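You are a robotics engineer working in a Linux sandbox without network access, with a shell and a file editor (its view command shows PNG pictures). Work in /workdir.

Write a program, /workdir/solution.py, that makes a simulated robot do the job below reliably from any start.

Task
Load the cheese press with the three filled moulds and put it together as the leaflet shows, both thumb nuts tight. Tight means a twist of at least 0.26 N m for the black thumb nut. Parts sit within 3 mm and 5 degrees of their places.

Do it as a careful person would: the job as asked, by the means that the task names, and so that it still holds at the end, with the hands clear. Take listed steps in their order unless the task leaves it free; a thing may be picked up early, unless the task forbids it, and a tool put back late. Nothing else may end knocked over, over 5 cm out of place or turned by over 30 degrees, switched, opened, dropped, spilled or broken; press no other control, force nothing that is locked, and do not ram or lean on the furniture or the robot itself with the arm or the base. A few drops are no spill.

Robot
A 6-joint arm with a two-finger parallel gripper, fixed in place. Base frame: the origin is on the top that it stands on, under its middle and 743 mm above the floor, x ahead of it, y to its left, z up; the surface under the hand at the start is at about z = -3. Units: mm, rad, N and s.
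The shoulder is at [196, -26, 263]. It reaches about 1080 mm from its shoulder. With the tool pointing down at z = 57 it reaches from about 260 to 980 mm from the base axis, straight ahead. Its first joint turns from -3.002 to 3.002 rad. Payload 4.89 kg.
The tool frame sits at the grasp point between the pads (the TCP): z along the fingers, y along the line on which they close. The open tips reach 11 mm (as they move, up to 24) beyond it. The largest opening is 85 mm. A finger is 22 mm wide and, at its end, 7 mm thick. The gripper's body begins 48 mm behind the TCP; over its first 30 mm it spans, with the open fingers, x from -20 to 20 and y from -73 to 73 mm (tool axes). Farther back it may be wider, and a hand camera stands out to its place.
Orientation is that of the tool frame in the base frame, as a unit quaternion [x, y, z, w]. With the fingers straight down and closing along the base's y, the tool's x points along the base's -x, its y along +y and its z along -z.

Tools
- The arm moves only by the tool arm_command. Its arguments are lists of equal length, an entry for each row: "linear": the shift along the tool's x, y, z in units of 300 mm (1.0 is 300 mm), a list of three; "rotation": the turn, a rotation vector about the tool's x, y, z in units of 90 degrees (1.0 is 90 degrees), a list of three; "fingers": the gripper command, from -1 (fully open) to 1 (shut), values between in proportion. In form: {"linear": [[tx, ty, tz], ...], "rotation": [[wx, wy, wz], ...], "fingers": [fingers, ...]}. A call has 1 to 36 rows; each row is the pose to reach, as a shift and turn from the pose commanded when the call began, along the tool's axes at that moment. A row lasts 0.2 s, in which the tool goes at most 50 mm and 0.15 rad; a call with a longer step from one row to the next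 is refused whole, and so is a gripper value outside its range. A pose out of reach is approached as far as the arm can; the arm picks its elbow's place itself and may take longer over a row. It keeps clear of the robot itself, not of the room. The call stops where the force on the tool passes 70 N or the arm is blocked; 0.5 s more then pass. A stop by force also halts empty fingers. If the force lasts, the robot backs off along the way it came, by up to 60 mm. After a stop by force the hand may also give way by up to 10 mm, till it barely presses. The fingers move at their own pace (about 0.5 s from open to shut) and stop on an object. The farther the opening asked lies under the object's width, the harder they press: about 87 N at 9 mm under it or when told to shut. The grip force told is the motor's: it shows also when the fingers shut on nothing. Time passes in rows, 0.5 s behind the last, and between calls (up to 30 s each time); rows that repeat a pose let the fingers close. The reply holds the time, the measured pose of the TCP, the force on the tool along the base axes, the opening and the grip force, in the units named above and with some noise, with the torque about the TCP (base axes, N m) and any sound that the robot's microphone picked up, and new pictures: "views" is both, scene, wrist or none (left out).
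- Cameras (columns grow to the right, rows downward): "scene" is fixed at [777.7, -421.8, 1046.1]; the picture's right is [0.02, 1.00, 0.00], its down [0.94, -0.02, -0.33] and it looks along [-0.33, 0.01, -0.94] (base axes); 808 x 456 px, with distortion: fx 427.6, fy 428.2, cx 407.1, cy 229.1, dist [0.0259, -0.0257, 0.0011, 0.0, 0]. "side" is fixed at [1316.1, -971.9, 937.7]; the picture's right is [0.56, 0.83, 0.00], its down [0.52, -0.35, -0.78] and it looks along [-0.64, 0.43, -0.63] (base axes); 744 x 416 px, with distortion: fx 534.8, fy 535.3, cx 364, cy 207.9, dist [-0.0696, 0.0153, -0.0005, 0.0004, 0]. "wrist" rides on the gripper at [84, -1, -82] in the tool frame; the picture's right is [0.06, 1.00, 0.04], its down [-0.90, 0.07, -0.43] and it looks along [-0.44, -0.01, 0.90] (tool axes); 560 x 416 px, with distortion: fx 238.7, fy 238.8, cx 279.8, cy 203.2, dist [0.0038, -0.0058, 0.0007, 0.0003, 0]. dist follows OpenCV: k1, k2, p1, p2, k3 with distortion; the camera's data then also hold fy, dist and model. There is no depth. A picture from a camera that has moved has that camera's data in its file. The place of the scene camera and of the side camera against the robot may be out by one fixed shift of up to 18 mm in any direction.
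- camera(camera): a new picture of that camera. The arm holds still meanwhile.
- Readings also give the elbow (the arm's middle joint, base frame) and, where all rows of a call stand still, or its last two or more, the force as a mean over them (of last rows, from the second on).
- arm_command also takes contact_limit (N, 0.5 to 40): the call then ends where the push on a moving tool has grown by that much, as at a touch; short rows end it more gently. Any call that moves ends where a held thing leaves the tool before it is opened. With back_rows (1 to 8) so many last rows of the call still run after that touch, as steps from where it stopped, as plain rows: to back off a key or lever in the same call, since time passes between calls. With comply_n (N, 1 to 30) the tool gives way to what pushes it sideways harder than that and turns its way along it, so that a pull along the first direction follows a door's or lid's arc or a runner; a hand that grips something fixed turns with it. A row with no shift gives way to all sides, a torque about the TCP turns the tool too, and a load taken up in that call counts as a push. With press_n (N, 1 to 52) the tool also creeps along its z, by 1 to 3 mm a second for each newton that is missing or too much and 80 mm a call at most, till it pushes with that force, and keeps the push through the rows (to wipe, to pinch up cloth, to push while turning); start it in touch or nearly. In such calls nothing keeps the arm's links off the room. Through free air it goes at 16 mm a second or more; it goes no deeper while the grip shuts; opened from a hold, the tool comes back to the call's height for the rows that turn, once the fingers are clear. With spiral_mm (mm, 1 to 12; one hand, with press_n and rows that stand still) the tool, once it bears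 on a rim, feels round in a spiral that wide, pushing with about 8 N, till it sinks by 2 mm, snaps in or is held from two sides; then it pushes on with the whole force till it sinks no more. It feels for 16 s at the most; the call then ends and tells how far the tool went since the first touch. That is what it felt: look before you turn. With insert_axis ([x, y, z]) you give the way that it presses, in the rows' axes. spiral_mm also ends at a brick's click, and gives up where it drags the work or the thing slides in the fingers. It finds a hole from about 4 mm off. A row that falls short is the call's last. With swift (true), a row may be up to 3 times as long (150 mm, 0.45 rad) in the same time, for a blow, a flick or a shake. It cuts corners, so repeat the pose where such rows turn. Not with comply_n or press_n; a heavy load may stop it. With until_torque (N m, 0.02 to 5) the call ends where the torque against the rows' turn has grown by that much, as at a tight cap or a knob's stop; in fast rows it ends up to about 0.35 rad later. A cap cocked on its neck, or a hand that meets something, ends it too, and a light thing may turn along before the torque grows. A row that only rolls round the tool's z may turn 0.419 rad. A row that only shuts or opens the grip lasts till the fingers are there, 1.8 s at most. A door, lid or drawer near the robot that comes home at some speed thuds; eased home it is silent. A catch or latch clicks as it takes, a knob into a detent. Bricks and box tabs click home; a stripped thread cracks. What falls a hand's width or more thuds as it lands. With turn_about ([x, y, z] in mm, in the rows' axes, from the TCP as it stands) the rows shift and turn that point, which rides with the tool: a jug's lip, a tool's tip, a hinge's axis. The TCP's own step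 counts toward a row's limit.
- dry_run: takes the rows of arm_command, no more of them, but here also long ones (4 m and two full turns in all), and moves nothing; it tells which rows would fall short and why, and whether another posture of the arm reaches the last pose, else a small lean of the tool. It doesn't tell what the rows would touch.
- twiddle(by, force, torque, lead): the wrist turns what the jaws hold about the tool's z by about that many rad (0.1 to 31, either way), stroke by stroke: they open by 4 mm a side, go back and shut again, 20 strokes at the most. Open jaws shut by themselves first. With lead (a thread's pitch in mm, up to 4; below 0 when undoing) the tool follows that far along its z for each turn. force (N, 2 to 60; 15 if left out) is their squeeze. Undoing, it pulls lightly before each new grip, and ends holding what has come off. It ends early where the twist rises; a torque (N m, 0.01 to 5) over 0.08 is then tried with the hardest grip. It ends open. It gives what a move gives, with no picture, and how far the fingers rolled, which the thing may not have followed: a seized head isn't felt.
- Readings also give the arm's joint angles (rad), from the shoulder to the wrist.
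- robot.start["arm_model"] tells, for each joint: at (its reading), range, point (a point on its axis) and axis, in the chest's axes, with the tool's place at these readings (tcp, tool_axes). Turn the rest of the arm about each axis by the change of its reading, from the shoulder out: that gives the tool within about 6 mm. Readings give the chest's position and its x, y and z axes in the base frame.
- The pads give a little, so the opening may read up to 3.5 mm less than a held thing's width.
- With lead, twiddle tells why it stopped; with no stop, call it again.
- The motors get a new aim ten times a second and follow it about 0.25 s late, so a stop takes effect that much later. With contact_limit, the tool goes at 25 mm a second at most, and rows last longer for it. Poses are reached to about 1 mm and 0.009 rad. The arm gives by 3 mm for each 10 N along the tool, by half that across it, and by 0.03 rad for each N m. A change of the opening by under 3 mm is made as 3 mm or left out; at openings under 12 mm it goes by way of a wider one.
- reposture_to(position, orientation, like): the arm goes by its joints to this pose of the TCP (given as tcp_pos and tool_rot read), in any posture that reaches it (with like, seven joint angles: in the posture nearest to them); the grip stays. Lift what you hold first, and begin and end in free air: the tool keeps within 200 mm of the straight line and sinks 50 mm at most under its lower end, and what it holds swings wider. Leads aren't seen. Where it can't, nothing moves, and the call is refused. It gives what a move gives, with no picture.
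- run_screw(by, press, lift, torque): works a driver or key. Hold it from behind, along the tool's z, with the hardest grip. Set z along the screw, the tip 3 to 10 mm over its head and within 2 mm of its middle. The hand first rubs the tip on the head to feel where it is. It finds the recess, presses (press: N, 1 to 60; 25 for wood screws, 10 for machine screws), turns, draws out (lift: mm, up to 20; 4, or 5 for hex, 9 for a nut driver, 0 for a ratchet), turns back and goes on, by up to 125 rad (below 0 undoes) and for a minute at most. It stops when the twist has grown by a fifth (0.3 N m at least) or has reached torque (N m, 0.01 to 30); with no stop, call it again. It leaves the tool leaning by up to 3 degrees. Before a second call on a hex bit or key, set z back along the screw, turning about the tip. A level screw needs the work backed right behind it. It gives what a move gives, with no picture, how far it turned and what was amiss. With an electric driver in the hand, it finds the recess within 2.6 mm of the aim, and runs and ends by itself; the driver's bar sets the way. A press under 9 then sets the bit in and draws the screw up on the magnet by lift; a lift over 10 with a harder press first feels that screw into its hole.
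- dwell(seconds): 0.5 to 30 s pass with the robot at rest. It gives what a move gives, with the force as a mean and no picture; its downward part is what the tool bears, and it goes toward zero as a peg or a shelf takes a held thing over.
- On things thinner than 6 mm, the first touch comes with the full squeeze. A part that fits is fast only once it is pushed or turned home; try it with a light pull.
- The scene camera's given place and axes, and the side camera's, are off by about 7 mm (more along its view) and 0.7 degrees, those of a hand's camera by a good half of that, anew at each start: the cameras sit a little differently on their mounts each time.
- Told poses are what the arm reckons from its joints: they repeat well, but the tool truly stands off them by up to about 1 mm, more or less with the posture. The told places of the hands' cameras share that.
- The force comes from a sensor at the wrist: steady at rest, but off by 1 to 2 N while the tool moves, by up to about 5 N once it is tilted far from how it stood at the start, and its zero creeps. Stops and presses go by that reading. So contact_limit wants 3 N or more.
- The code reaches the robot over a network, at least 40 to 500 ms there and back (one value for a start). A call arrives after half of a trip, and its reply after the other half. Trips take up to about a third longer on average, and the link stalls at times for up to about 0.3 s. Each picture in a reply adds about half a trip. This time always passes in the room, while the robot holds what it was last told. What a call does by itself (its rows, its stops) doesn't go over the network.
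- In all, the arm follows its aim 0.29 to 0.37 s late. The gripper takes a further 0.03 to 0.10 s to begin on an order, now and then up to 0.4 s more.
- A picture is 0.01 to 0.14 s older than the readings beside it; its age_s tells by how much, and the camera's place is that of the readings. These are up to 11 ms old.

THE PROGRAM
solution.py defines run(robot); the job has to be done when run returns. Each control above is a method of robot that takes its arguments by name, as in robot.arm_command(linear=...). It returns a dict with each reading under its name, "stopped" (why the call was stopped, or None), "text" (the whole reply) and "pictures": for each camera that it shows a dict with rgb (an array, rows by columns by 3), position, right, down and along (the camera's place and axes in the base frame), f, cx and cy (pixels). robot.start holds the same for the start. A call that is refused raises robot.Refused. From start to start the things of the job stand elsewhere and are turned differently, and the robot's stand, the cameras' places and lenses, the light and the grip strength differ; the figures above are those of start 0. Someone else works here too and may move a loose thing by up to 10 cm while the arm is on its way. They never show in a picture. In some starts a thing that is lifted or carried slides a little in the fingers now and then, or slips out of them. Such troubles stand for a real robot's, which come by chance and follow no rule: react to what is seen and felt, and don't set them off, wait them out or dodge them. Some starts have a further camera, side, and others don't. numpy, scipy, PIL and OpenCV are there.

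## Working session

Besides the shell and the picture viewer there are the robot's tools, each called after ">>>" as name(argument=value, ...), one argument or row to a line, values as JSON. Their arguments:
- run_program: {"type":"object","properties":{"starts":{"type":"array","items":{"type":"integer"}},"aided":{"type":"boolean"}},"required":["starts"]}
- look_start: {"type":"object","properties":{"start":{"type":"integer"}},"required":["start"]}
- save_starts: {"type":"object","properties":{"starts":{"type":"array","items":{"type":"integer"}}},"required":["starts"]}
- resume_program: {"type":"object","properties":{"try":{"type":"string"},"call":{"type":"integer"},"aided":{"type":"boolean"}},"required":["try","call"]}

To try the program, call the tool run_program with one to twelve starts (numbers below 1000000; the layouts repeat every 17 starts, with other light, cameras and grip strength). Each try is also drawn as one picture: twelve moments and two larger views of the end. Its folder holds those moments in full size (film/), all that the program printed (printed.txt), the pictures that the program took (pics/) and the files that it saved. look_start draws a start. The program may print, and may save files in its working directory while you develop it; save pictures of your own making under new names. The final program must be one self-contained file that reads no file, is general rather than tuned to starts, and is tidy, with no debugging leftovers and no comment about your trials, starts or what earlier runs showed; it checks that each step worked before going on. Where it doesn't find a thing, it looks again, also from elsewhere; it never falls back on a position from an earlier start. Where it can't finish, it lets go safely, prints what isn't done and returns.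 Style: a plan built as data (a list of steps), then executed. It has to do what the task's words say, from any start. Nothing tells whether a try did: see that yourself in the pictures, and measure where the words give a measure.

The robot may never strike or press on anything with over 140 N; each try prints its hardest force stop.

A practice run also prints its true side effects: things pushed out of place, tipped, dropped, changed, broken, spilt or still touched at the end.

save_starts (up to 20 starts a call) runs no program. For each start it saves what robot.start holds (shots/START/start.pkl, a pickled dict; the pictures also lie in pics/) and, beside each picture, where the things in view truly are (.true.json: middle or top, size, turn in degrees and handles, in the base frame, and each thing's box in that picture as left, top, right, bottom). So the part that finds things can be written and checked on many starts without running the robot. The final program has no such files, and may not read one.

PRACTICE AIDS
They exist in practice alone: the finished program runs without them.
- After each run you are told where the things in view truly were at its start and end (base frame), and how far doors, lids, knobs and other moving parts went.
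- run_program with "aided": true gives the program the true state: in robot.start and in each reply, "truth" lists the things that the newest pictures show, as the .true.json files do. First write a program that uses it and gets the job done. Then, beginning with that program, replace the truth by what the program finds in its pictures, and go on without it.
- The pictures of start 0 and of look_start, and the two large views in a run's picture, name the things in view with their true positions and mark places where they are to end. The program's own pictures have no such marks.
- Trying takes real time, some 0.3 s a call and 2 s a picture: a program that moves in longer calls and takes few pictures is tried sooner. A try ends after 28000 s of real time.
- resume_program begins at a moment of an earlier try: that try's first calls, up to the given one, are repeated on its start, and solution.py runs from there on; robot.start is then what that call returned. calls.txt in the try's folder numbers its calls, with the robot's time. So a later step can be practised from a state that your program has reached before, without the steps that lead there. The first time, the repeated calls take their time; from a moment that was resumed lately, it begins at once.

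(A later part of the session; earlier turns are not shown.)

View /workdir/tmp/leaf.png

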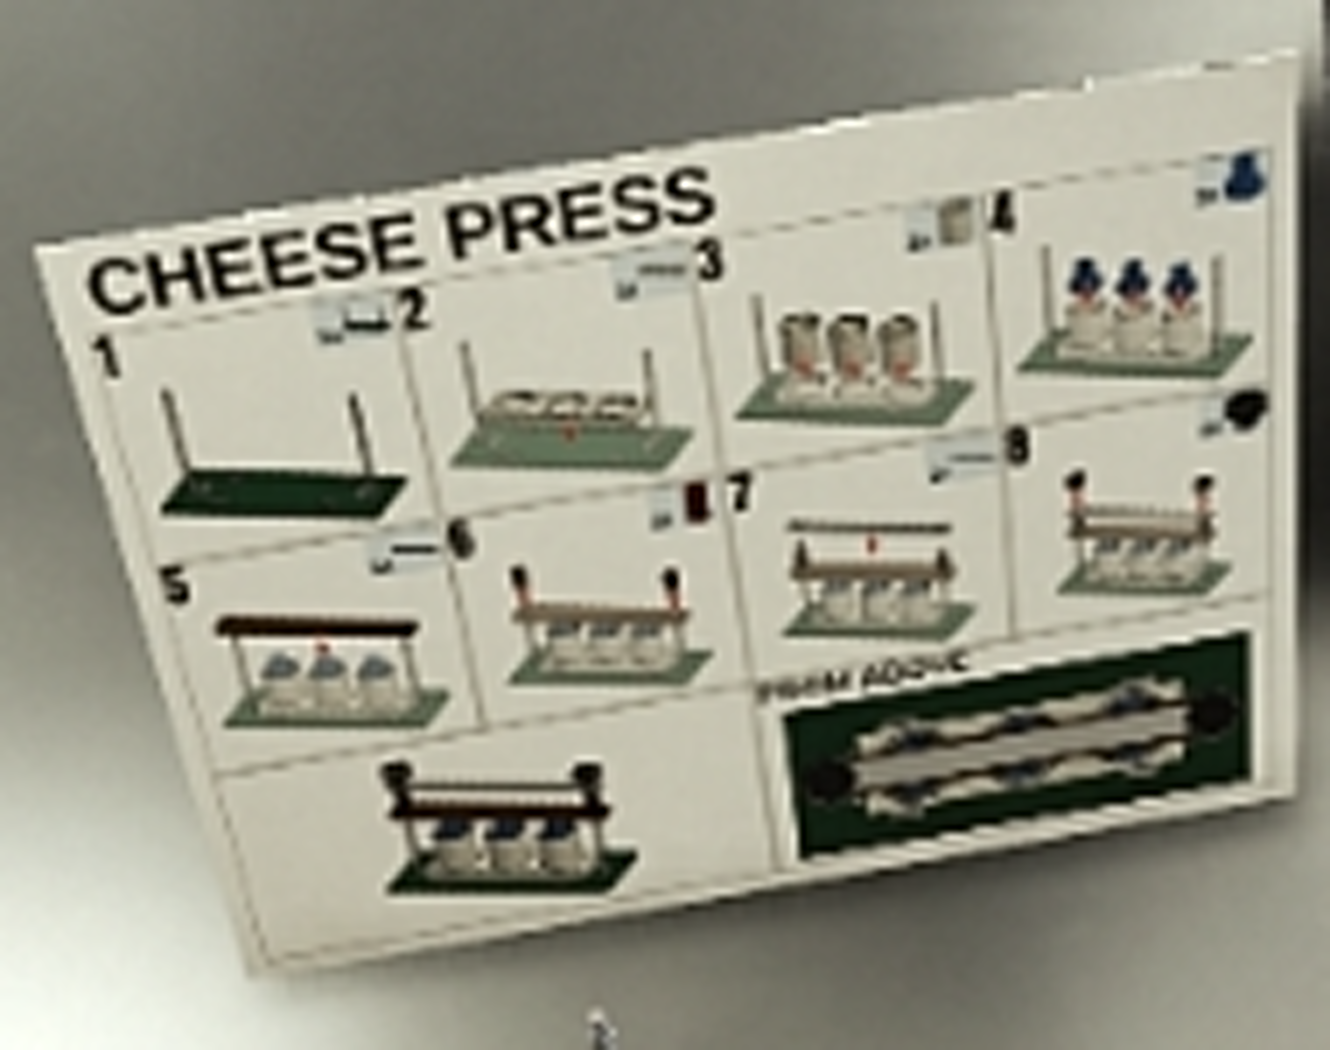

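View /workdir/tmp/m0.png

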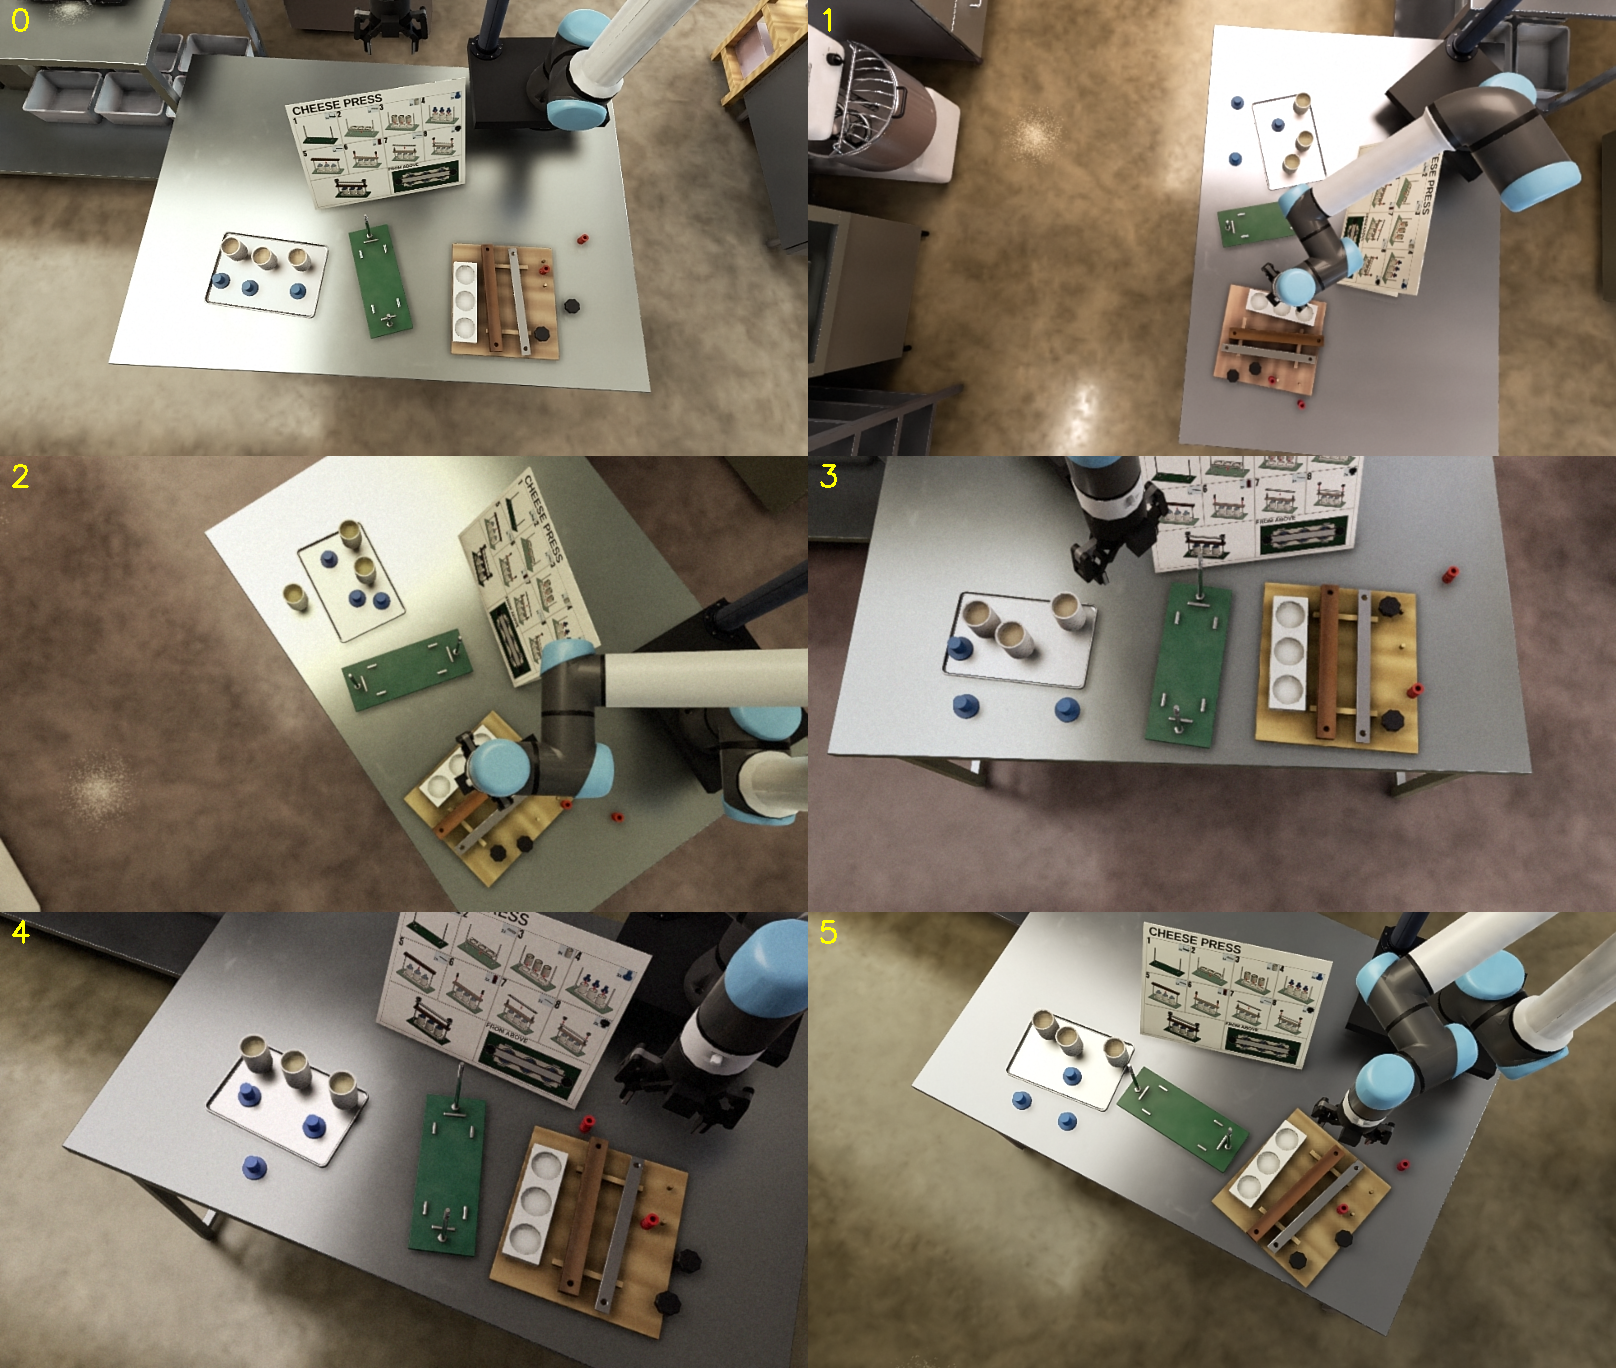

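View /workdir/tmp/m6.png

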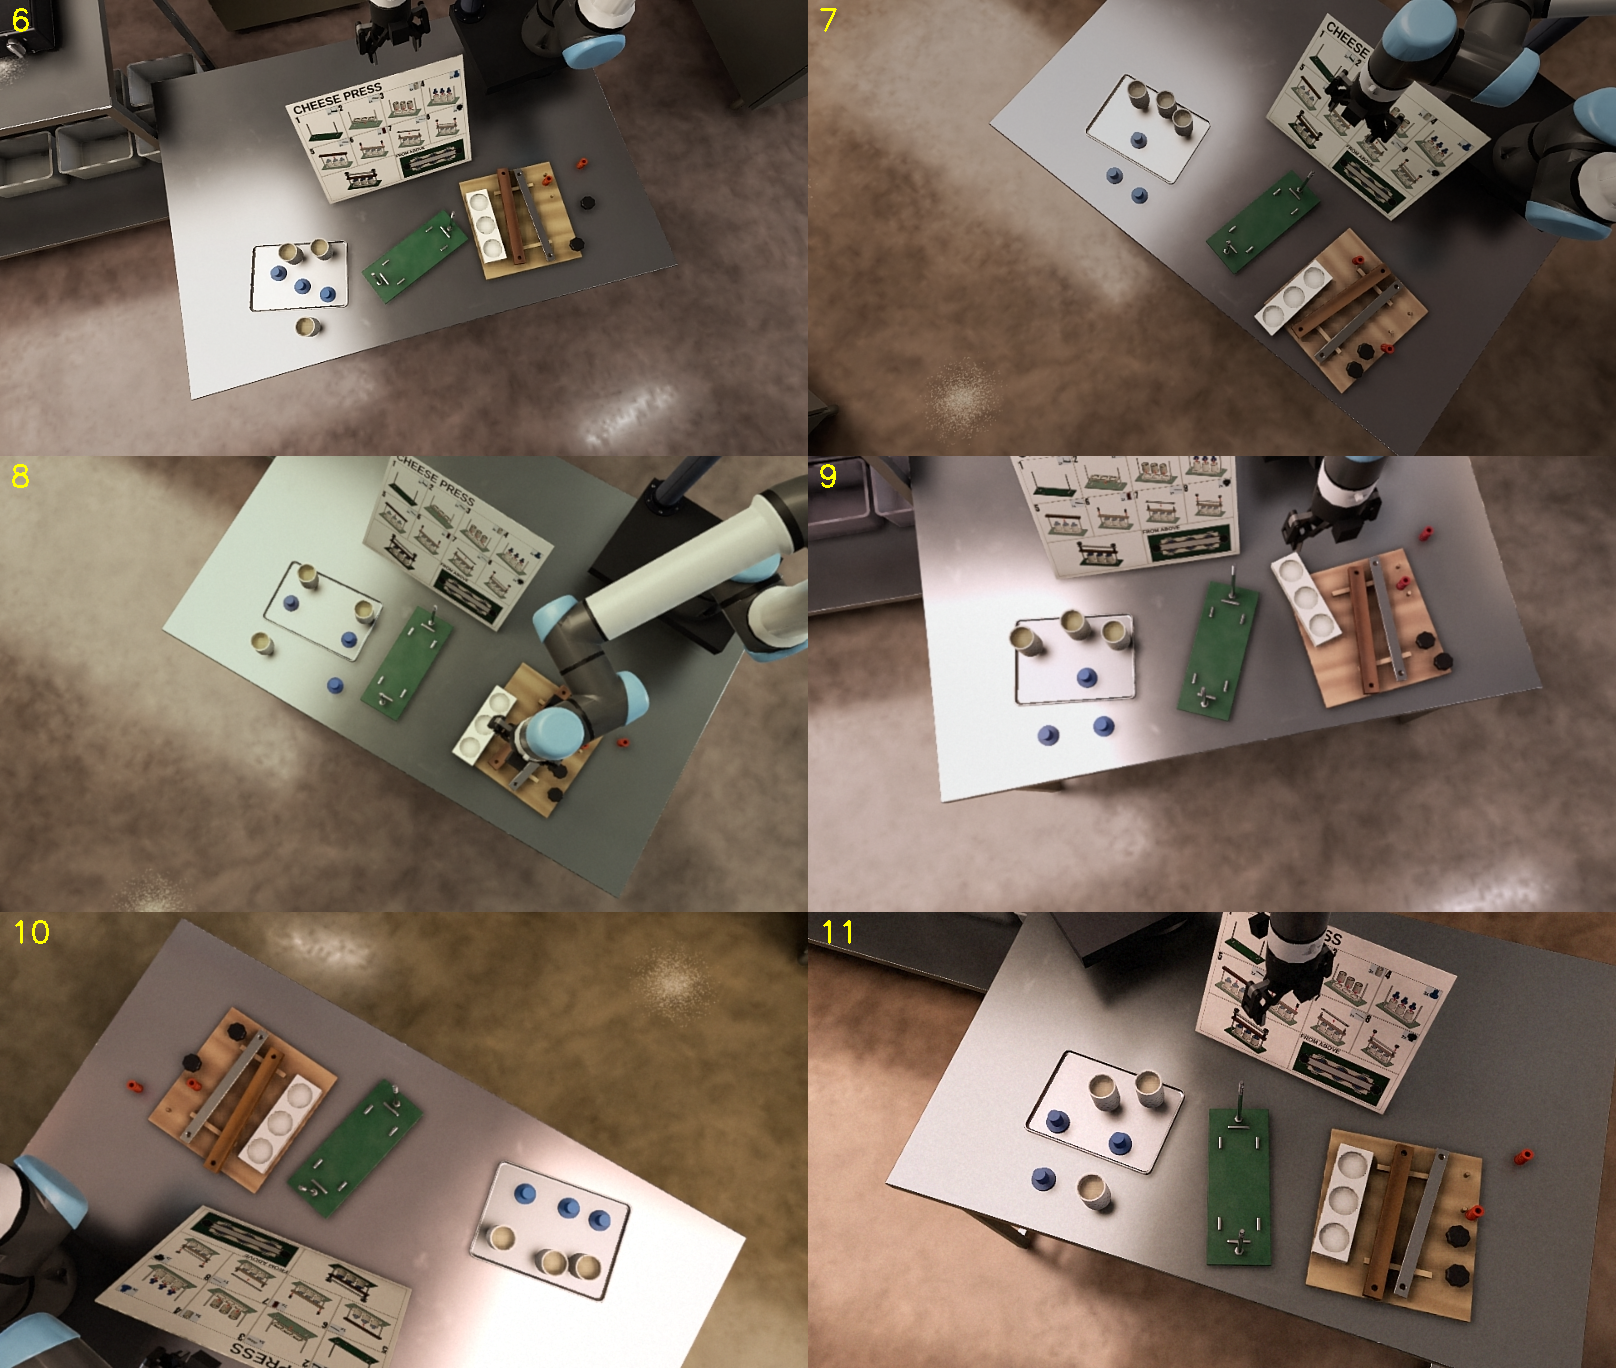

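View /workdir/tmp/m12.png

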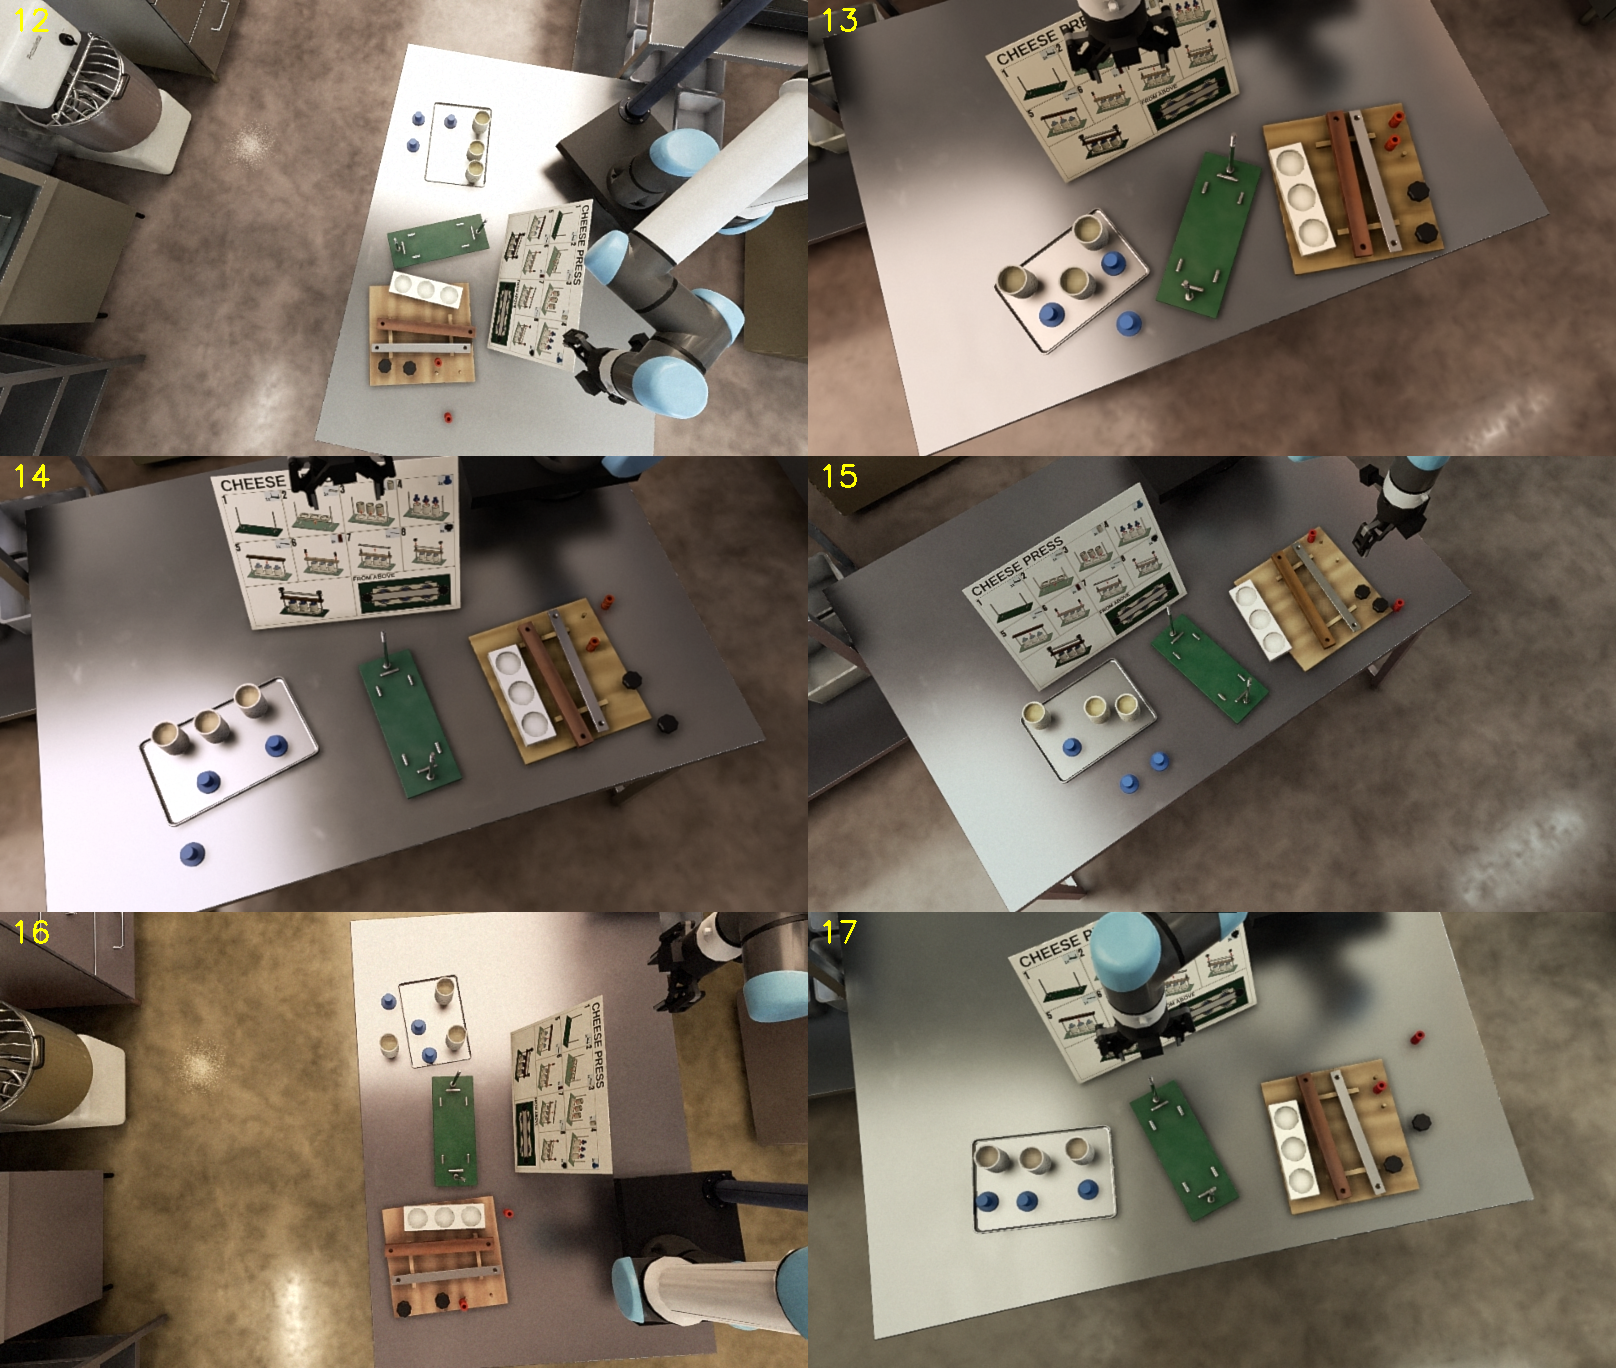

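```bash
cd /workdir; cat > tmp/tr.py <<'E'
import json,numpy as np,collections
D=collections.defaultdict(list)
for s in range(20):
    seen={}
    for c in ['scene','side','wrist']:
        for t in json.load(open(f'shots/{s}/pics/000_{c}.true.json'))['things']:
            seen[(t['name'],tuple(t['centre']))]=t
    for t in seen.values(): D[t['name']].append((s,t))
for n,l in D.items():
    print(n,len(l))
    if n in('cheese press base','cheese press leaflet'):
        for s,t in l: print('  ',s,t['centre'],t['size'],t['yaw'],t['tilt'],t['foot_top_z'])
    else:
        S=np.array([t['size'] for s,t in l]);C=np.array([t['centre'] for s,t in l]);r=np.hypot(C[:,0],C[:,1])
        print('  size',S.min(0),S.max(0),'r',r.min().round(),r.max().round(),'tilt',[(s,t['tilt']) for s,t in l if t['tilt']], set(k for s,t in l for k in t))
        print('  ',sorted(set((s,tuple(t['size'])) for s,t in l))[:8])
E
python3 tmp/tr.py
```

```text
cheese press base 20
   0 [534.0, -468.0, 74.0] [271.0, 103.0, 154.0] -167.0 0 [-3.0, 151.0]
   1 [641.0, -163.0, 72.0] [285.0, 108.0, 162.0] 149.0 0 [-9.0, 153.0]
   2 [567.0, -455.0, 82.0] [294.0, 111.0, 167.0] 168.0 0 [-1.0, 165.0]
   3 [524.0, -297.0, 87.0] [311.0, 118.0, 177.0] -54.0 0 [-1.0, 175.0]
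   4 [571.0, -294.0, 83.0] [292.0, 111.0, 166.0] -159.0 0 [0.0, 166.0]
   5 [484.0, -494.0, 81.0] [308.0, 117.0, 175.0] -101.0 0 [-6.0, 169.0]
   6 [479.0, -541.0, 68.0] [276.0, 105.0, 156.0] 107.0 0 [-10.0, 147.0]
   7 [539.0, -330.0, 74.0] [277.0, 105.0, 158.0] -6.0 0 [-5.0, 153.0]
   8 [565.0, -439.0, 73.0] [272.0, 103.0, 154.0] -175.0 0 [-4.0, 150.0]
   9 [505.0, -422.0, 81.0] [294.0, 111.0, 167.0] -30.0 0 [-3.0, 164.0]
   10 [536.0, -328.0, 74.0] [270.0, 102.0, 153.0] 169.0 0 [-3.0, 150.0]
   11 [668.0, -179.0, 79.0] [301.0, 114.0, 171.0] 148.0 0 [-7.0, 164.0]
   12 [589.0, -185.0, 75.0] [291.0, 110.0, 165.0] -22.0 0 [-7.0, 158.0]
   13 [605.0, -356.0, 81.0] [313.0, 119.0, 178.0] -32.0 0 [-8.0, 170.0]
   14 [534.0, -418.0, 72.0] [269.0, 102.0, 153.0] 9.0 0 [-5.0, 148.0]
   15 [538.0, -329.0, 79.0] [279.0, 106.0, 158.0] -167.0 0 [0.0, 158.0]
   16 [534.0, -373.0, 82.0] [301.0, 114.0, 171.0] -93.0 0 [-4.0, 168.0]
   17 [534.0, -468.0, 74.0] [271.0, 103.0, 154.0] -167.0 0 [-3.0, 151.0]
   18 [641.0, -163.0, 72.0] [285.0, 108.0, 162.0] 149.0 0 [-9.0, 153.0]
   19 [567.0, -455.0, 82.0] [294.0, 111.0, 167.0] 168.0 0 [-1.0, 165.0]
filled cheese mould 60
  size [46. 46. 56.] [54. 54. 65.] r 480.0 1044.0 tilt [] {'box', 'tilt', 'name', 'foot_top_z', 'size', 'centre', 'yaw'}
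   [(0, (47.0, 47.0, 56.0)), (1, (49.0, 49.0, 59.0)), (2, (51.0, 51.0, 61.0)), (3, (54.0, 54.0, 64.0)), (4, (50.0, 50.0, 60.0)), (5, (53.0, 53.0, 64.0)), (6, (48.0, 48.0, 57.0)), (7, (48.0, 48.0, 57.0))]
blue follower 60
  size [39. 39. 35.] [46. 46. 41.] r 555.0 1067.0 tilt [] {'box', 'tilt', 'name', 'foot_top_z', 'size', 'centre', 'yaw'}
   [(0, (40.0, 40.0, 35.0)), (1, (42.0, 42.0, 37.0)), (2, (43.0, 43.0, 38.0)), (3, (45.0, 45.0, 41.0)), (4, (43.0, 43.0, 38.0)), (5, (45.0, 45.0, 40.0)), (6, (40.0, 40.0, 36.0)), (7, (41.0, 41.0, 36.0))]
wooden press bar 20
  size [255.  28.  15.] [297.  32.  17.] r 501.0 865.0 tilt [] {'box', 'tilt', 'name', 'foot_top_z', 'size', 'centre', 'yaw'}
   [(0, (257.0, 28.0, 15.0)), (1, (270.0, 29.0, 16.0)), (2, (279.0, 30.0, 16.0)), (3, (295.0, 32.0, 17.0)), (4, (277.0, 30.0, 16.0)), (5, (292.0, 32.0, 17.0)), (6, (261.0, 29.0, 15.0)), (7, (263.0, 29.0, 15.0))]
steel top bar 20
  size [255.  20.   6.] [297.  24.   6.] r 511.0 900.0 tilt [] {'box', 'tilt', 'name', 'foot_top_z', 'size', 'centre', 'yaw'}
   [(0, (257.0, 21.0, 6.0)), (1, (270.0, 22.0, 6.0)), (2, (279.0, 22.0, 6.0)), (3, (295.0, 24.0, 6.0)), (4, (277.0, 22.0, 6.0)), (5, (292.0, 23.0, 6.0)), (6, (261.0, 21.0, 6.0)), (7, (263.0, 21.0, 6.0))]
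white drip block 20
  size [189.  56.  17.] [220.  65.  19.] r 499.0 798.0 tilt [(15, 9)] {'box', 'tilt', 'name', 'foot_top_z', 'size', 'centre', 'yaw'}
   [(0, (190.0, 56.0, 17.0)), (1, (200.0, 59.0, 18.0)), (2, (207.0, 61.0, 18.0)), (3, (219.0, 64.0, 19.0)), (4, (206.0, 60.0, 18.0)), (5, (217.0, 64.0, 19.0)), (6, (194.0, 57.0, 17.0)), (7, (195.0, 57.0, 17.0))]
red spring 40
  size [18. 18. 30.] [21. 21. 35.] r 344.0 958.0 tilt [] {'box', 'tilt', 'name', 'foot_top_z', 'size', 'centre', 'yaw'}
   [(0, (18.0, 18.0, 30.0)), (1, (19.0, 19.0, 31.0)), (2, (19.0, 19.0, 32.0)), (3, (20.0, 20.0, 34.0)), (4, (19.0, 19.0, 32.0)), (5, (20.0, 20.0, 34.0)), (6, (18.0, 18.0, 30.0)), (7, (18.0, 18.0, 31.0))]
black thumb nut 40
  size [33. 33. 24.] [39. 39. 28.] r 512.0 1013.0 tilt [] {'box', 'tilt', 'name', 'foot_top_z', 'size', 'centre', 'yaw'}
   [(0, (34.0, 34.0, 24.0)), (1, (35.0, 35.0, 26.0)), (2, (36.0, 36.0, 26.0)), (3, (39.0, 39.0, 28.0)), (4, (36.0, 36.0, 26.0)), (5, (38.0, 38.0, 28.0)), (6, (34.0, 34.0, 25.0)), (7, (34.0, 34.0, 25.0))]
cheese press leaflet 16
   0 [221.0, -453.0, 124.0] [404.0, 185.0, 255.0] 100.0 0 [-3.0, 252.0]
   1 [391.0, 49.0, 123.0] [418.0, 192.0, 264.0] 37.0 0 [-9.0, 256.0]
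   3 [395.0, -4.0, 122.0] [392.0, 180.0, 248.0] 52.0 0 [-1.0, 246.0]
   4 [261.0, -355.0, 131.0] [416.0, 191.0, 263.0] 91.0 0 [0.0, 262.0]
   6 [179.0, -501.0, 119.0] [408.0, 187.0, 257.0] 88.0 0 [-10.0, 248.0]
   7 [241.0, -311.0, 121.0] [398.0, 183.0, 252.0] 92.0 0 [-5.0, 247.0]
   9 [187.0, -505.0, 126.0] [406.0, 186.0, 256.0] 83.0 0 [-3.0, 254.0]
   10 [239.0, -364.0, 129.0] [417.0, 191.0, 264.0] 100.0 0 [-3.0, 261.0]
   11 [470.0, 104.0, 122.0] [408.0, 187.0, 258.0] 32.0 0 [-7.0, 251.0]
   12 [443.0, 72.0, 118.0] [398.0, 183.0, 252.0] 44.0 0 [-7.0, 244.0]
   13 [295.0, -435.0, 118.0] [399.0, 183.0, 252.0] 105.0 0 [-8.0, 244.0]
   14 [217.0, -467.0, 123.0] [405.0, 186.0, 256.0] 85.0 0 [-5.0, 251.0]
   16 [278.0, -435.0, 119.0] [389.0, 178.0, 246.0] 86.0 0 [-4.0, 242.0]
   17 [221.0, -453.0, 124.0] [404.0, 185.0, 255.0] 100.0 0 [-3.0, 252.0]
   18 [391.0, 49.0, 123.0] [418.0, 192.0, 264.0] 37.0 0 [-9.0, 256.0]
   19 [241.0, -465.0, 125.0] [400.0, 183.0, 253.0] 78.0 0 [-1.0, 251.0]
press parts board 9
  size [253. 272.  20.] [287. 308.  22.] r 524.0 867.0 tilt [] {'box', 'tilt', 'name', 'foot_top_z', 'size', 'centre', 'yaw'}
   [(1, (265.0, 285.0, 21.0)), (2, (273.0, 294.0, 21.0)), (4, (272.0, 292.0, 21.0)), (5, (287.0, 308.0, 22.0)), (7, (258.0, 277.0, 20.0)), (8, (253.0, 272.0, 20.0)), (9, (273.0, 294.0, 21.0)), (12, (271.0, 291.0, 21.0))]
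steel curd tray 5
  size [248. 169.  12.] [278. 187.  13.] r 519.0 904.0 tilt [] {'box', 'tilt', 'name', 'foot_top_z', 'size', 'centre', 'yaw'}
   [(3, (266.0, 169.0, 12.0)), (11, (262.0, 187.0, 12.0)), (13, (248.0, 170.0, 13.0)), (17, (270.0, 185.0, 13.0)), (18, (278.0, 182.0, 12.0))]
```

```bash
cd /workdir; mkdir -p dev; cat > dev/mini.py <<'E'
import numpy as np, pickle, time
from scipy.spatial.transform import Rotation as Rot
def rz(a): return Rot.from_rotvec([0,0,a]).as_matrix()
def tool(cam_dir, tilt=0.0):
    """x of tool points along cam_dir; tilt>0 points the fingers away from the camera side"""
    return rz(cam_dir)@Rot.from_rotvec([0,tilt,0]).as_matrix()@np.diag([1.,-1,-1])
class Arm:
    def __init__(s,robot):
        s.r=robot; s.last=robot.start; s.sync(); s.g=-1.0; s.log=[]
    def sync(s):
        s.p=np.array(s.last['tcp_pos'],float); s.R=Rot.from_quat(s.last['tool_rot']).as_matrix()
    def rows(s,poses,g=None,**kw):
        if g is not None: s.g=g
        lin=[(s.R.T@(p-s.p)/300).tolist() for p,R in poses]
        rot=[(Rot.from_matrix(s.R.T@R).as_rotvec()/(np.pi/2)).tolist() for p,R in poses]
        s.last=s.r.arm_command(linear=lin,rotation=rot,fingers=[s.g]*len(poses),**kw)
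        s.p,s.R=np.array(poses[-1][0]),poses[-1][1]
        if s.last['stopped']: print('STOP',s.last['stopped']); s.sync()
        return s.last
    def go(s,p,R=None,step=40,g=None,hold=0,**kw):
        p=np.array(p,float); R=s.R if R is None else R
        w=Rot.from_matrix(R@s.R.T).as_rotvec()
        n=int(max(1,np.ceil(np.linalg.norm(p-s.p)/step),np.ceil(np.linalg.norm(w)/0.14)))
        P=[(s.p+(p-s.p)*t,Rot.from_rotvec(w*t).as_matrix()@s.R) for t in np.arange(1,n+1)/n]+[(p,R)]*hold
        for i in range(0,len(P),20):
            r=s.rows(P[i:i+20],g,**kw)
            if r['stopped']: break
        return r
    def shot(s,tag,cam='wrist'):
        r=s.r.camera(camera=cam); r['tag']=tag; s.log.append(r)
        print(tag,cam,r['time'],r['tcp_pos'],np.round(s.p,1),np.round(Rot.from_matrix(Rot.from_quat(r['tool_rot']).as_matrix()@s.R.T).as_rotvec(),4),r['joint angles'],r['wrist_force'])
        return r
    def save(s): pickle.dump(s.log,open('log.pkl','wb'))
E
cat > dev/e1.py <<'E'
def run(robot):
    import os,sys,cv2,scipy
    print(os.getcwd(),sys.version,cv2.__version__,scipy.__version__,np.__version__,os.cpu_count(),[m for m in dir(robot) if not m.startswith('_')])
    a=Arm(robot); d=np.radians
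    r=a.go([420,-430,330],tool(d(180))); print(r)
    r=a.shot('over'); print({k:v for k,v in r.items() if k!='pictures'}); print({k:v for k,v in r['pictures']['wrist'].items() if k!='rgb'})
    a.go([534,-468,200],tool(d(193))); a.shot('base1')
    a.go([534,-468,200],tool(d(103))); a.shot('base2'); a.shot('hand','side');a.shot('hand','scene')
    a.go([534,-468,100],tool(d(103))); a.shot('base3')
    a.go([534,-468,200],tool(d(103)))
    a.go([400,-420,260],tool(d(10),d(20))); a.shot('leaf')
    a.go([360,-520,200],tool(d(10),d(20))); a.shot('leaf2')
    a.go([330,-340,200],tool(d(10),d(20))); a.shot('leaf3')
    a.go([590,-200,220],tool(d(90))); a.shot('board')
    a.go([590,-200,100],tool(d(90))); a.shot('board2')
    a.go([595,-262,100],tool(d(176))); a.shot('block')
    a.go([523,-62,100],tool(d(176)))
    a.go([523,-62,70],tool(d(176))); a.shot('spring')
    a.go([612,-6,70],tool(d(176))); a.shot('nut')
    a.go([612,-6,25],tool(d(176))); a.shot('nut')
    a.go([612,-6,220],tool(d(176)))
    a.go([520,-670,220],tool(d(120))); a.shot('tray')
    a.go([520,-670,100],tool(d(120))); a.shot('tray2')
    a.go([520,-670,250],tool(d(120)))
    a.go([650,-420,620],tool(d(90),d(0))); a.shot('hand','side');a.shot('hand','scene')
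    a.go([680,-420,650],tool(d(170),d(80))); a.shot('hand','side');a.shot('hand','scene')
    a.go([680,-420,650],tool(d(170),d(80))@rz(d(90))); a.shot('hand','side');a.shot('hand','scene')
    a.save()
E
cat dev/mini.py dev/e1.py > solution.py
```

```text
(no output)
```

>>> run_program(
  starts=[0],
  aided=true,
)

```text
start 0: the program crashed; ended at 3 s after 2 calls; force stops 0; side effects: none; picture: runs/002_start0/film.png
truly, at the start (base frame, mm): cheese press base middle [534.0, -468.0, 74.0], turned -167.0 degrees; filled cheese mould middle [459.0, -822.0, 29.0], turned -68.0 degrees; blue follower middle [531.0, -853.0, 19.0], turned 170.0 degrees; filled cheese mould middle [484.0, -746.0, 29.0], turned 70.0 degrees; blue follower middle [551.0, -782.0, 19.0], turned -124.0 degrees; filled cheese mould middle [488.0, -661.0, 29.0], turned 152.0 degrees; blue follower middle [561.0, -666.0, 19.0], turned 115.0 degrees; wooden press bar middle [585.0, -199.0, 21.0], turned 0.0 degrees; steel top bar middle [594.0, -132.0, 16.0], turned -179.0 degrees; white drip block middle [595.0, -262.0, 13.0], turned -4.0 degrees; red spring middle [443.0, 48.0, 12.0], turned 72.0 degrees; red spring middle [523.0, -62.0, 19.0], turned 76.0 degrees; black thumb nut middle [612.0, -6.0, 9.0], turned 19.0 degrees; black thumb nut middle [676.0, -89.0, 16.0], turned 25.0 degrees; cheese press leaflet middle [221.0, -453.0, 124.0], turned 100.0 degrees
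truly, at the end (base frame, mm): cheese press base middle [534.0, -468.0, 74.0], turned -167.0 degrees; filled cheese mould middle [459.0, -822.0, 29.0], turned -68.0 degrees; blue follower middle [531.0, -853.0, 19.0], turned 170.0 degrees; filled cheese mould middle [484.0, -746.0, 29.0], turned 70.0 degrees; blue follower middle [551.0, -782.0, 19.0], turned -124.0 degrees; filled cheese mould middle [488.0, -661.0, 29.0], turned 152.0 degrees; blue follower middle [561.0, -666.0, 19.0], turned 115.0 degrees; wooden press bar middle [585.0, -199.0, 21.0], turned 0.0 degrees; steel top bar middle [594.0, -132.0, 16.0], turned -179.0 degrees; white drip block middle [595.0, -262.0, 13.0], turned -4.0 degrees; red spring middle [443.0, 48.0, 12.0], turned 72.0 degrees; red spring middle [523.0, -62.0, 19.0], turned 76.0 degrees; black thumb nut middle [612.0, -6.0, 9.0], turned 19.0 degrees; black thumb nut middle [676.0, -89.0, 16.0], turned 25.0 degrees; cheese press leaflet middle [221.0, -453.0, 124.0], turned 100.0 degrees
0], 'size': [40.0, 40.0, 35.0], 'yaw': 170.0, 'tilt': 0, 'foot_top_z': [1.0, 36.0]}, {'name': 'filled cheese mould', 'centre': [484.0, -746.0, 29.0], 'size': [47.0, 47.0, 56.0], 'yaw': 70.0, 'tilt': 0, 'foot_top_z': [1.0, 57.0]}, {'name': 'blue follower', 'centre': [551.0, -782.0, 19.0], 'size': [40.0, 40.0, 35.0], 'yaw': -124.0, 'tilt': 0, 'foot_top_z': [1.0, 36.0]}, {'name': 'filled cheese mould', 'centre': [488.0, -661.0, 29.0], 'size': [47.0, 47.0, 56.0], 'yaw': 152.0, 'tilt': 0, 'foot_top_z': [1.0, 57.0]}, {'name': 'blue follower', 'centre': [561.0, -666.0, 19.0], 'size': [40.0, 40.0, 35.0], 'yaw': 115.0, 'tilt': 0, 'foot_top_z': [1.0, 36.0]}, {'name': 'wooden press bar', 'centre': [585.0, -199.0, 21.0], 'size': [257.0, 28.0, 15.0], 'yaw':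 0.0, 'tilt': 0, 'foot_top_z': [14.0, 29.0]}, {'name': 'steel top bar', 'centre': [594.0, -132.0, 16.0], 'size': [257.0, 21.0, 6.0], 'yaw': -179.0, 'tilt': 0, 'foot_top_z': [14.0, 19.0]}, {'name': 'white drip block', 'centre': [595.0, -262.0, 13.0], 'size': [190.0, 56.0, 17.0], 'yaw': -4.0, 'tilt': 0, 'foot_top_z': [4.0, 21.0]}, {'name': 'red spring', 'centre': [443.0, 48.0, 12.0], 'size': [18.0, 18.0, 30.0], 'yaw': 72.0, 'tilt': 0, 'foot_top_z': [-3.0, 27.0]}, {'name': 'red spring', 'centre': [523.0, -62.0, 19.0], 'size': [18.0, 18.0, 30.0], 'yaw': 76.0, 'tilt': 0, 'foot_top_z': [4.0, 34.0]}, {'name': 'black thumb nut', 'centre': [612.0, -6.0, 9.0], 'size': [34.0, 34.0, 24.0], 'yaw': 19.0, 'tilt': 0, 'foot_top_z': [-3.0, 21.0]}, {'name': 'black thumb nut', 'centre': [676.0, -89.0, 16.0], 'size': [34.0, 34.0, 24.0], 'yaw': 25.0, 'tilt': 0, 'foot_top_z': [4.0, 29.0]}, {'name': 'cheese press leaflet', 'centre': [221.0, -453.0, 124.0], 'size': [404.0, 185.0, 255.0], 'yaw': 100.0, 'tilt': 0, 'foot_top_z': [-3.0, 252.0]}], 'pictures': {}}
Traceback (most recent call last):
  File "solution.py", line 39, in run
    r=a.shot('over'); print({k:v for k,v in r.items() if k!='pictures'}); print({k:v for k,v in r['pictures']['wrist'].items() if k!='rgb'})
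  File "solution.py", line 31, in shot
    print(tag,cam,r['time'],r['tcp_pos'],np.round(s.p,1),np.round(Rot.from_matrix(Rot.from_quat(r['tool_rot']).as_matrix()@s.R.T).as_rotvec(),4),r['joint angles'],r['wrist_force'])
                  ~^^^^^^^^
KeyError: 'time'
```

```bash
cd /workdir; ls -R runs/002_start0 | head -40; head -c 2500 runs/002_start0/printed.txt; cat runs/002_start0/calls.txt | cut -c1-300
sed -i "s/r=s.r.camera(camera=cam); r\['tag'\]=tag/r=dict(s.last); r.update(s.r.camera(camera=cam)); r['tag']=tag/" dev/mini.py; sed -i "s/; print(r)$//; s/if k!='pictures'}/if k not in('pictures','truth')}/" dev/e1.py; cat dev/mini.py dev/e1.py > solution.py
```

```text
runs/002_start0:
calls.txt
film
film.png
pics
printed.txt
solution.py

runs/002_start0/film:
00_0s.png
01_0s.png
02_0s.png
03_0s.png
04_0s.png
05_0s.png
06_3s.png
07_3s.png
08_3s.png
09_3s.png
10_3s.png
11_3s.png

runs/002_start0/pics:
000_scene.json
000_scene.png
000_side.json
000_side.png
000_wrist.json
000_wrist.png
002_wrist.json
002_wrist.png
/workdir/runs/002_start0 3.13.15 (main, Aug  5 2026, 12:25:43) [GCC 15.3.0] 4.12.0 1.16.1 2.3.5 2 ['Refused', 'start']
{'stopped': None, 'text': "time: 2.4\ntcp_pos: [420.0, -429.6, 329.8]\ntool_rot: [0.0, 1.0, 0.001, -0.002]\nwrist_force: [0.5, -0.4, 0.0]\nmoment: [0.05, 0.07, 0.0]\nopening: 85.2\ngripper_force: 0.1\njoint angles: [-1.114, 0.162, 0.0, 1.695, 1.854, 1.573, -1.114]\nelbow: [97.2, -59.0, 682.0]\njoints allow a turn about the tool's z of: [4.189, -1.92]\nchest position: [0.1, 0.2, 263.0]\nchest axes: [[1.0, 0.0001, 0.0], [-0.0001, 1.0, 0.0], [0.0, 0.0, 1.0]]", 'time': 2.4, 'tcp_pos': [420.0, -429.6, 329.8], 'tool_rot': [0.0, 1.0, 0.001, -0.002], 'wrist_force': [0.5, -0.4, 0.0], 'moment': [0.05, 0.07, 0.0], 'opening': 85.2, 'gripper_force': 0.1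, 'joint angles': [-1.114, 0.162, 0.0, 1.695, 1.854, 1.573, -1.114], 'elbow': [97.2, -59.0, 682.0], "joints allow a turn about the tool's z of": [4.189, -1.92], 'chest position': [0.1, 0.2, 263.0], 'chest axes': [[1.0, 0.0001, 0.0], [-0.0001, 1.0, 0.0], [0.0, 0.0, 1.0]], 'truth': [{'name': 'cheese press base', 'centre': [534.0, -468.0, 74.0], 'size': [271.0, 103.0, 154.0], 'yaw': -167.0, 'tilt': 0, 'foot_top_z': [-3.0, 151.0]}, {'name': 'filled cheese mould', 'centre': [459.0, -822.0, 29.0], 'size': [47.0, 47.0, 56.0], 'yaw': -68.0, 'tilt': 0, 'foot_top_z': [1.0, 57.0]}, {'name': 'blue follower', 'centre': [531.0, -853.0, 19.0], 'size': [40.0, 40.0, 35.0], 'yaw': 170.0, 'tilt': 0, 'foot_top_z': [1.0, 36.0]}, {'name': 'filled cheese mould', 'centre': [484.0, -746.0, 29.0], 'size': [47.0, 47.0, 56.0], 'yaw': 70.0, 'tilt': 0, 'foot_top_z': [1.0, 57.0]}, {'name': 'blue follower', 'centre': [551.0, -782.0, 19.0], 'size': [40.0, 40.0, 35.0], 'yaw': -124.0, 'tilt': 0, 'foot_top_z': [1.0, 36.0]}, {'name': 'filled cheese mould', 'centre': [488.0, -661.0, 29.0], 'size': [47.0, 47.0, 56.0], 'yaw': 152.0, 'tilt': 0, 'foot_top_z': [1.0, 57.0]}, {'name': 'blue follower', 'centre': [561.0, -666.0, 19.0], 'size': [40.0, 40.0, 35.0], 'yaw': 115.0, 'tilt': 0, 'foot_top_z': [1.0, 36.0]}, {'name': 'wooden press bar', 'centre': [585.0, -199.0, 21.0], 'size': [257.0, 28.0, 15.0], 'yaw': 0.0, 'tilt': 0, 'foot_top_z': [14.0, 29.0]}, {'name': 'steel top bar', 'centre': [594.0, -132.0, 16.0], 'size': [257.0, 21.0, 6.0], 'yaw': -179.0, 'tilt': 0, 'foot_top_z': [14.0, 19.0]}, {'name': 'white drip block', 'centre': [595.0, -262.0, 13.0], 'size': [190.0, 56.0, 17.0], 'yaw': -4.0, 'tilt': 0, 'foot_top_z': [4.0, 21.0]}, {'name': 'red s1 2.4 s arm_command
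2 2.7 s camera
```

>>> run_program(
  starts=[0],
  aided=true,
)

```text
start 0: the program ran to its end; ended at 52 s after 45 calls; force stops 0; side effects: none; picture: runs/003_start0/film.png
truly, at the start (base frame, mm): cheese press base middle [534.0, -468.0, 74.0], turned -167.0 degrees; filled cheese mould middle [459.0, -822.0, 29.0], turned -68.0 degrees; blue follower middle [531.0, -853.0, 19.0], turned 170.0 degrees; filled cheese mould middle [484.0, -746.0, 29.0], turned 70.0 degrees; blue follower middle [551.0, -782.0, 19.0], turned -124.0 degrees; filled cheese mould middle [488.0, -661.0, 29.0], turned 152.0 degrees; blue follower middle [561.0, -666.0, 19.0], turned 115.0 degrees; wooden press bar middle [585.0, -199.0, 21.0], turned 0.0 degrees; steel top bar middle [594.0, -132.0, 16.0], turned -179.0 degrees; white drip block middle [595.0, -262.0, 13.0], turned -4.0 degrees; red spring middle [443.0, 48.0, 12.0], turned 72.0 degrees; red spring middle [523.0, -62.0, 19.0], turned 76.0 degrees; black thumb nut middle [612.0, -6.0, 9.0], turned 19.0 degrees; black thumb nut middle [676.0, -89.0, 16.0], turned 25.0 degrees; cheese press leaflet middle [221.0, -453.0, 124.0], turned 100.0 degrees
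truly, at the end (base frame, mm): cheese press base middle [534.0, -468.0, 74.0], turned -167.0 degrees; filled cheese mould middle [459.0, -822.0, 29.0], turned -68.0 degrees; blue follower middle [531.0, -853.0, 19.0], turned 170.0 degrees; filled cheese mould middle [484.0, -746.0, 29.0], turned 70.0 degrees; blue follower middle [551.0, -782.0, 19.0], turned -124.0 degrees; filled cheese mould middle [488.0, -661.0, 29.0], turned 152.0 degrees; blue follower middle [561.0, -666.0, 19.0], turned 115.0 degrees; wooden press bar middle [585.0, -199.0, 21.0], turned 0.0 degrees; steel top bar middle [594.0, -132.0, 16.0], turned -179.0 degrees; white drip block middle [595.0, -262.0, 13.0], turned -4.0 degrees; red spring middle [443.0, 48.0, 12.0], turned 72.0 degrees; red spring middle [523.0, -62.0, 19.0], turned 76.0 degrees; black thumb nut middle [612.0, -6.0, 9.0], turned 19.0 degrees; black thumb nut middle [676.0, -89.0, 16.0], turned 25.0 degrees
420.  260.] [-0.0015  0.0019  0.0026] [-0.995, 0.279, 0.0, 1.74, 1.881, 1.894, 1.993] [0.9, 1.1, -0.5]
leaf2 wrist 16.1 [360.3, -520.2, 200.4] [ 360. -520.  200.] [0.0005 0.0021 0.0022] [-1.136, 0.457, 0.0, 1.672, 2.033, 1.909, 1.843] [0.7, 1.0, 0.0]
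leaf3 wrist 18.1 [329.5, -339.8, 199.8] [ 330. -340.  200.] [-0.0031  0.0018  0.0049] [-1.03, 0.127, 0.0, 2.119, 2.119, 1.899, 1.955] [1.1, 0.9, -0.3]
board wrist 21.2 [590.3, -199.6, 220.4] [ 590. -200.  220.] [-0.0042  0.0014  0.0028] [-0.597, 0.283, 0.0, 1.848, 2.133, 1.574, 0.969] [0.4, -0.1, 0.3]
board2 wrist 22.7 [590.1, -199.7, 100.6] [ 590. -200.  100.] [-0.0028  0.      0.0028] [-0.599, 0.478, 0.0, 1.957, 2.435, 1.573, 0.97] [0.4, -0.2, 0.7]
block wrist 25.9 [595.0, -261.4, 100.0] [ 595. -262.  100.] [-0.0041 -0.0019 -0.0022] [-0.681, 0.529, 0.0, 1.869, 2.4, 1.573, -0.609] [0.6, 0.2, 0.5]
spring wrist 29.0 [522.6, -61.7, 70.2] [523. -62.  70.] [-0.004   0.0001 -0.0042] [-0.422, 0.386, 0.0, 2.258, 2.646, 1.574, -0.349] [0.1, -0.2, 0.5]
nut wrist 30.5 [612.4, -5.6, 70.7] [612.  -6.  70.] [-0.0059  0.0022 -0.0042] [-0.253, 0.517, 0.0, 2.009, 2.525, 1.576, -0.18] [0.2, -0.1, 0.4]
nut wrist 31.8 [611.8, -5.9, 25.1] [612.  -6.  25.] [-0.004   0.0001 -0.0042] [-0.255, 0.616, 0.0, 2.019, 2.635, 1.574, -0.182] [-0.2, 0.1, 0.4]
tray wrist 37.9 [520.0, -669.9, 219.9] [ 520. -670.  220.] [0.001  0.0017 0.0044] [-1.134, 0.848, 0.0, 0.934, 1.78, 1.573, -0.091] [0.2, 0.1, 0.7]
tray2 wrist 39.5 [520.3, -670.1, 100.5] [ 520. -670.  100.] [-0.0025  0.0037  0.0044] [-1.133, 0.955, 0.0, 1.054, 2.009, 1.574, -0.091] [0.2, 0.3, 0.5]
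hand side 44.4 [626.9, -460.3, 557.4] [ 650. -420.  620.] [-0.0042 -0.0042  0.0863] [-0.866, 0.843, 0.0, 0.026, 0.874, 1.569, 0.616] [0.1, 0.2, 0.2]
hand scene 44.4 [626.9, -460.3, 557.4] [ 650. -420.  620.] [-0.0042 -0.0042  0.0863] [-0.866, 0.843, 0.0, 0.026, 0.874, 1.569, 0.616] [0.1, 0.2, 0.2]
hand side 48.4 [657.1, -457.1, 587.4] [ 680. -420.  650.] [-0.0021 -0.0043  0.0895] [-1.122, 0.354, 0.0, 1.552, 3.152, 0.559, -0.278] [-0.8, -2.7, 1.6]
hand scene 48.4 [657.1, -457.1, 587.4] [ 680. -420.  650.] [-0.0021 -0.0043  0.0895] [-1.122, 0.354, 0.0, 1.552, 3.152, 0.559, -0.278] [-0.8, -2.7, 1.6]
hand side 51.8 [656.9, -457.9, 587.0] [ 680. -420.  650.] [-0.0001 -0.0021  0.0841] [-1.121, 0.351, 0.0, 1.552, 3.147, 0.565, 1.292] [-0.2, -3.3, 1.2]
hand scene 51.8 [656.9, -457.9, 587.0] [ 680. -420.  650.] [-0.0001 -0.0021  0.0841] [-1.121, 0.351, 0.0, 1.552, 3.147, 0.565, 1.292] [-0.2, -3.3, 1.2]
```

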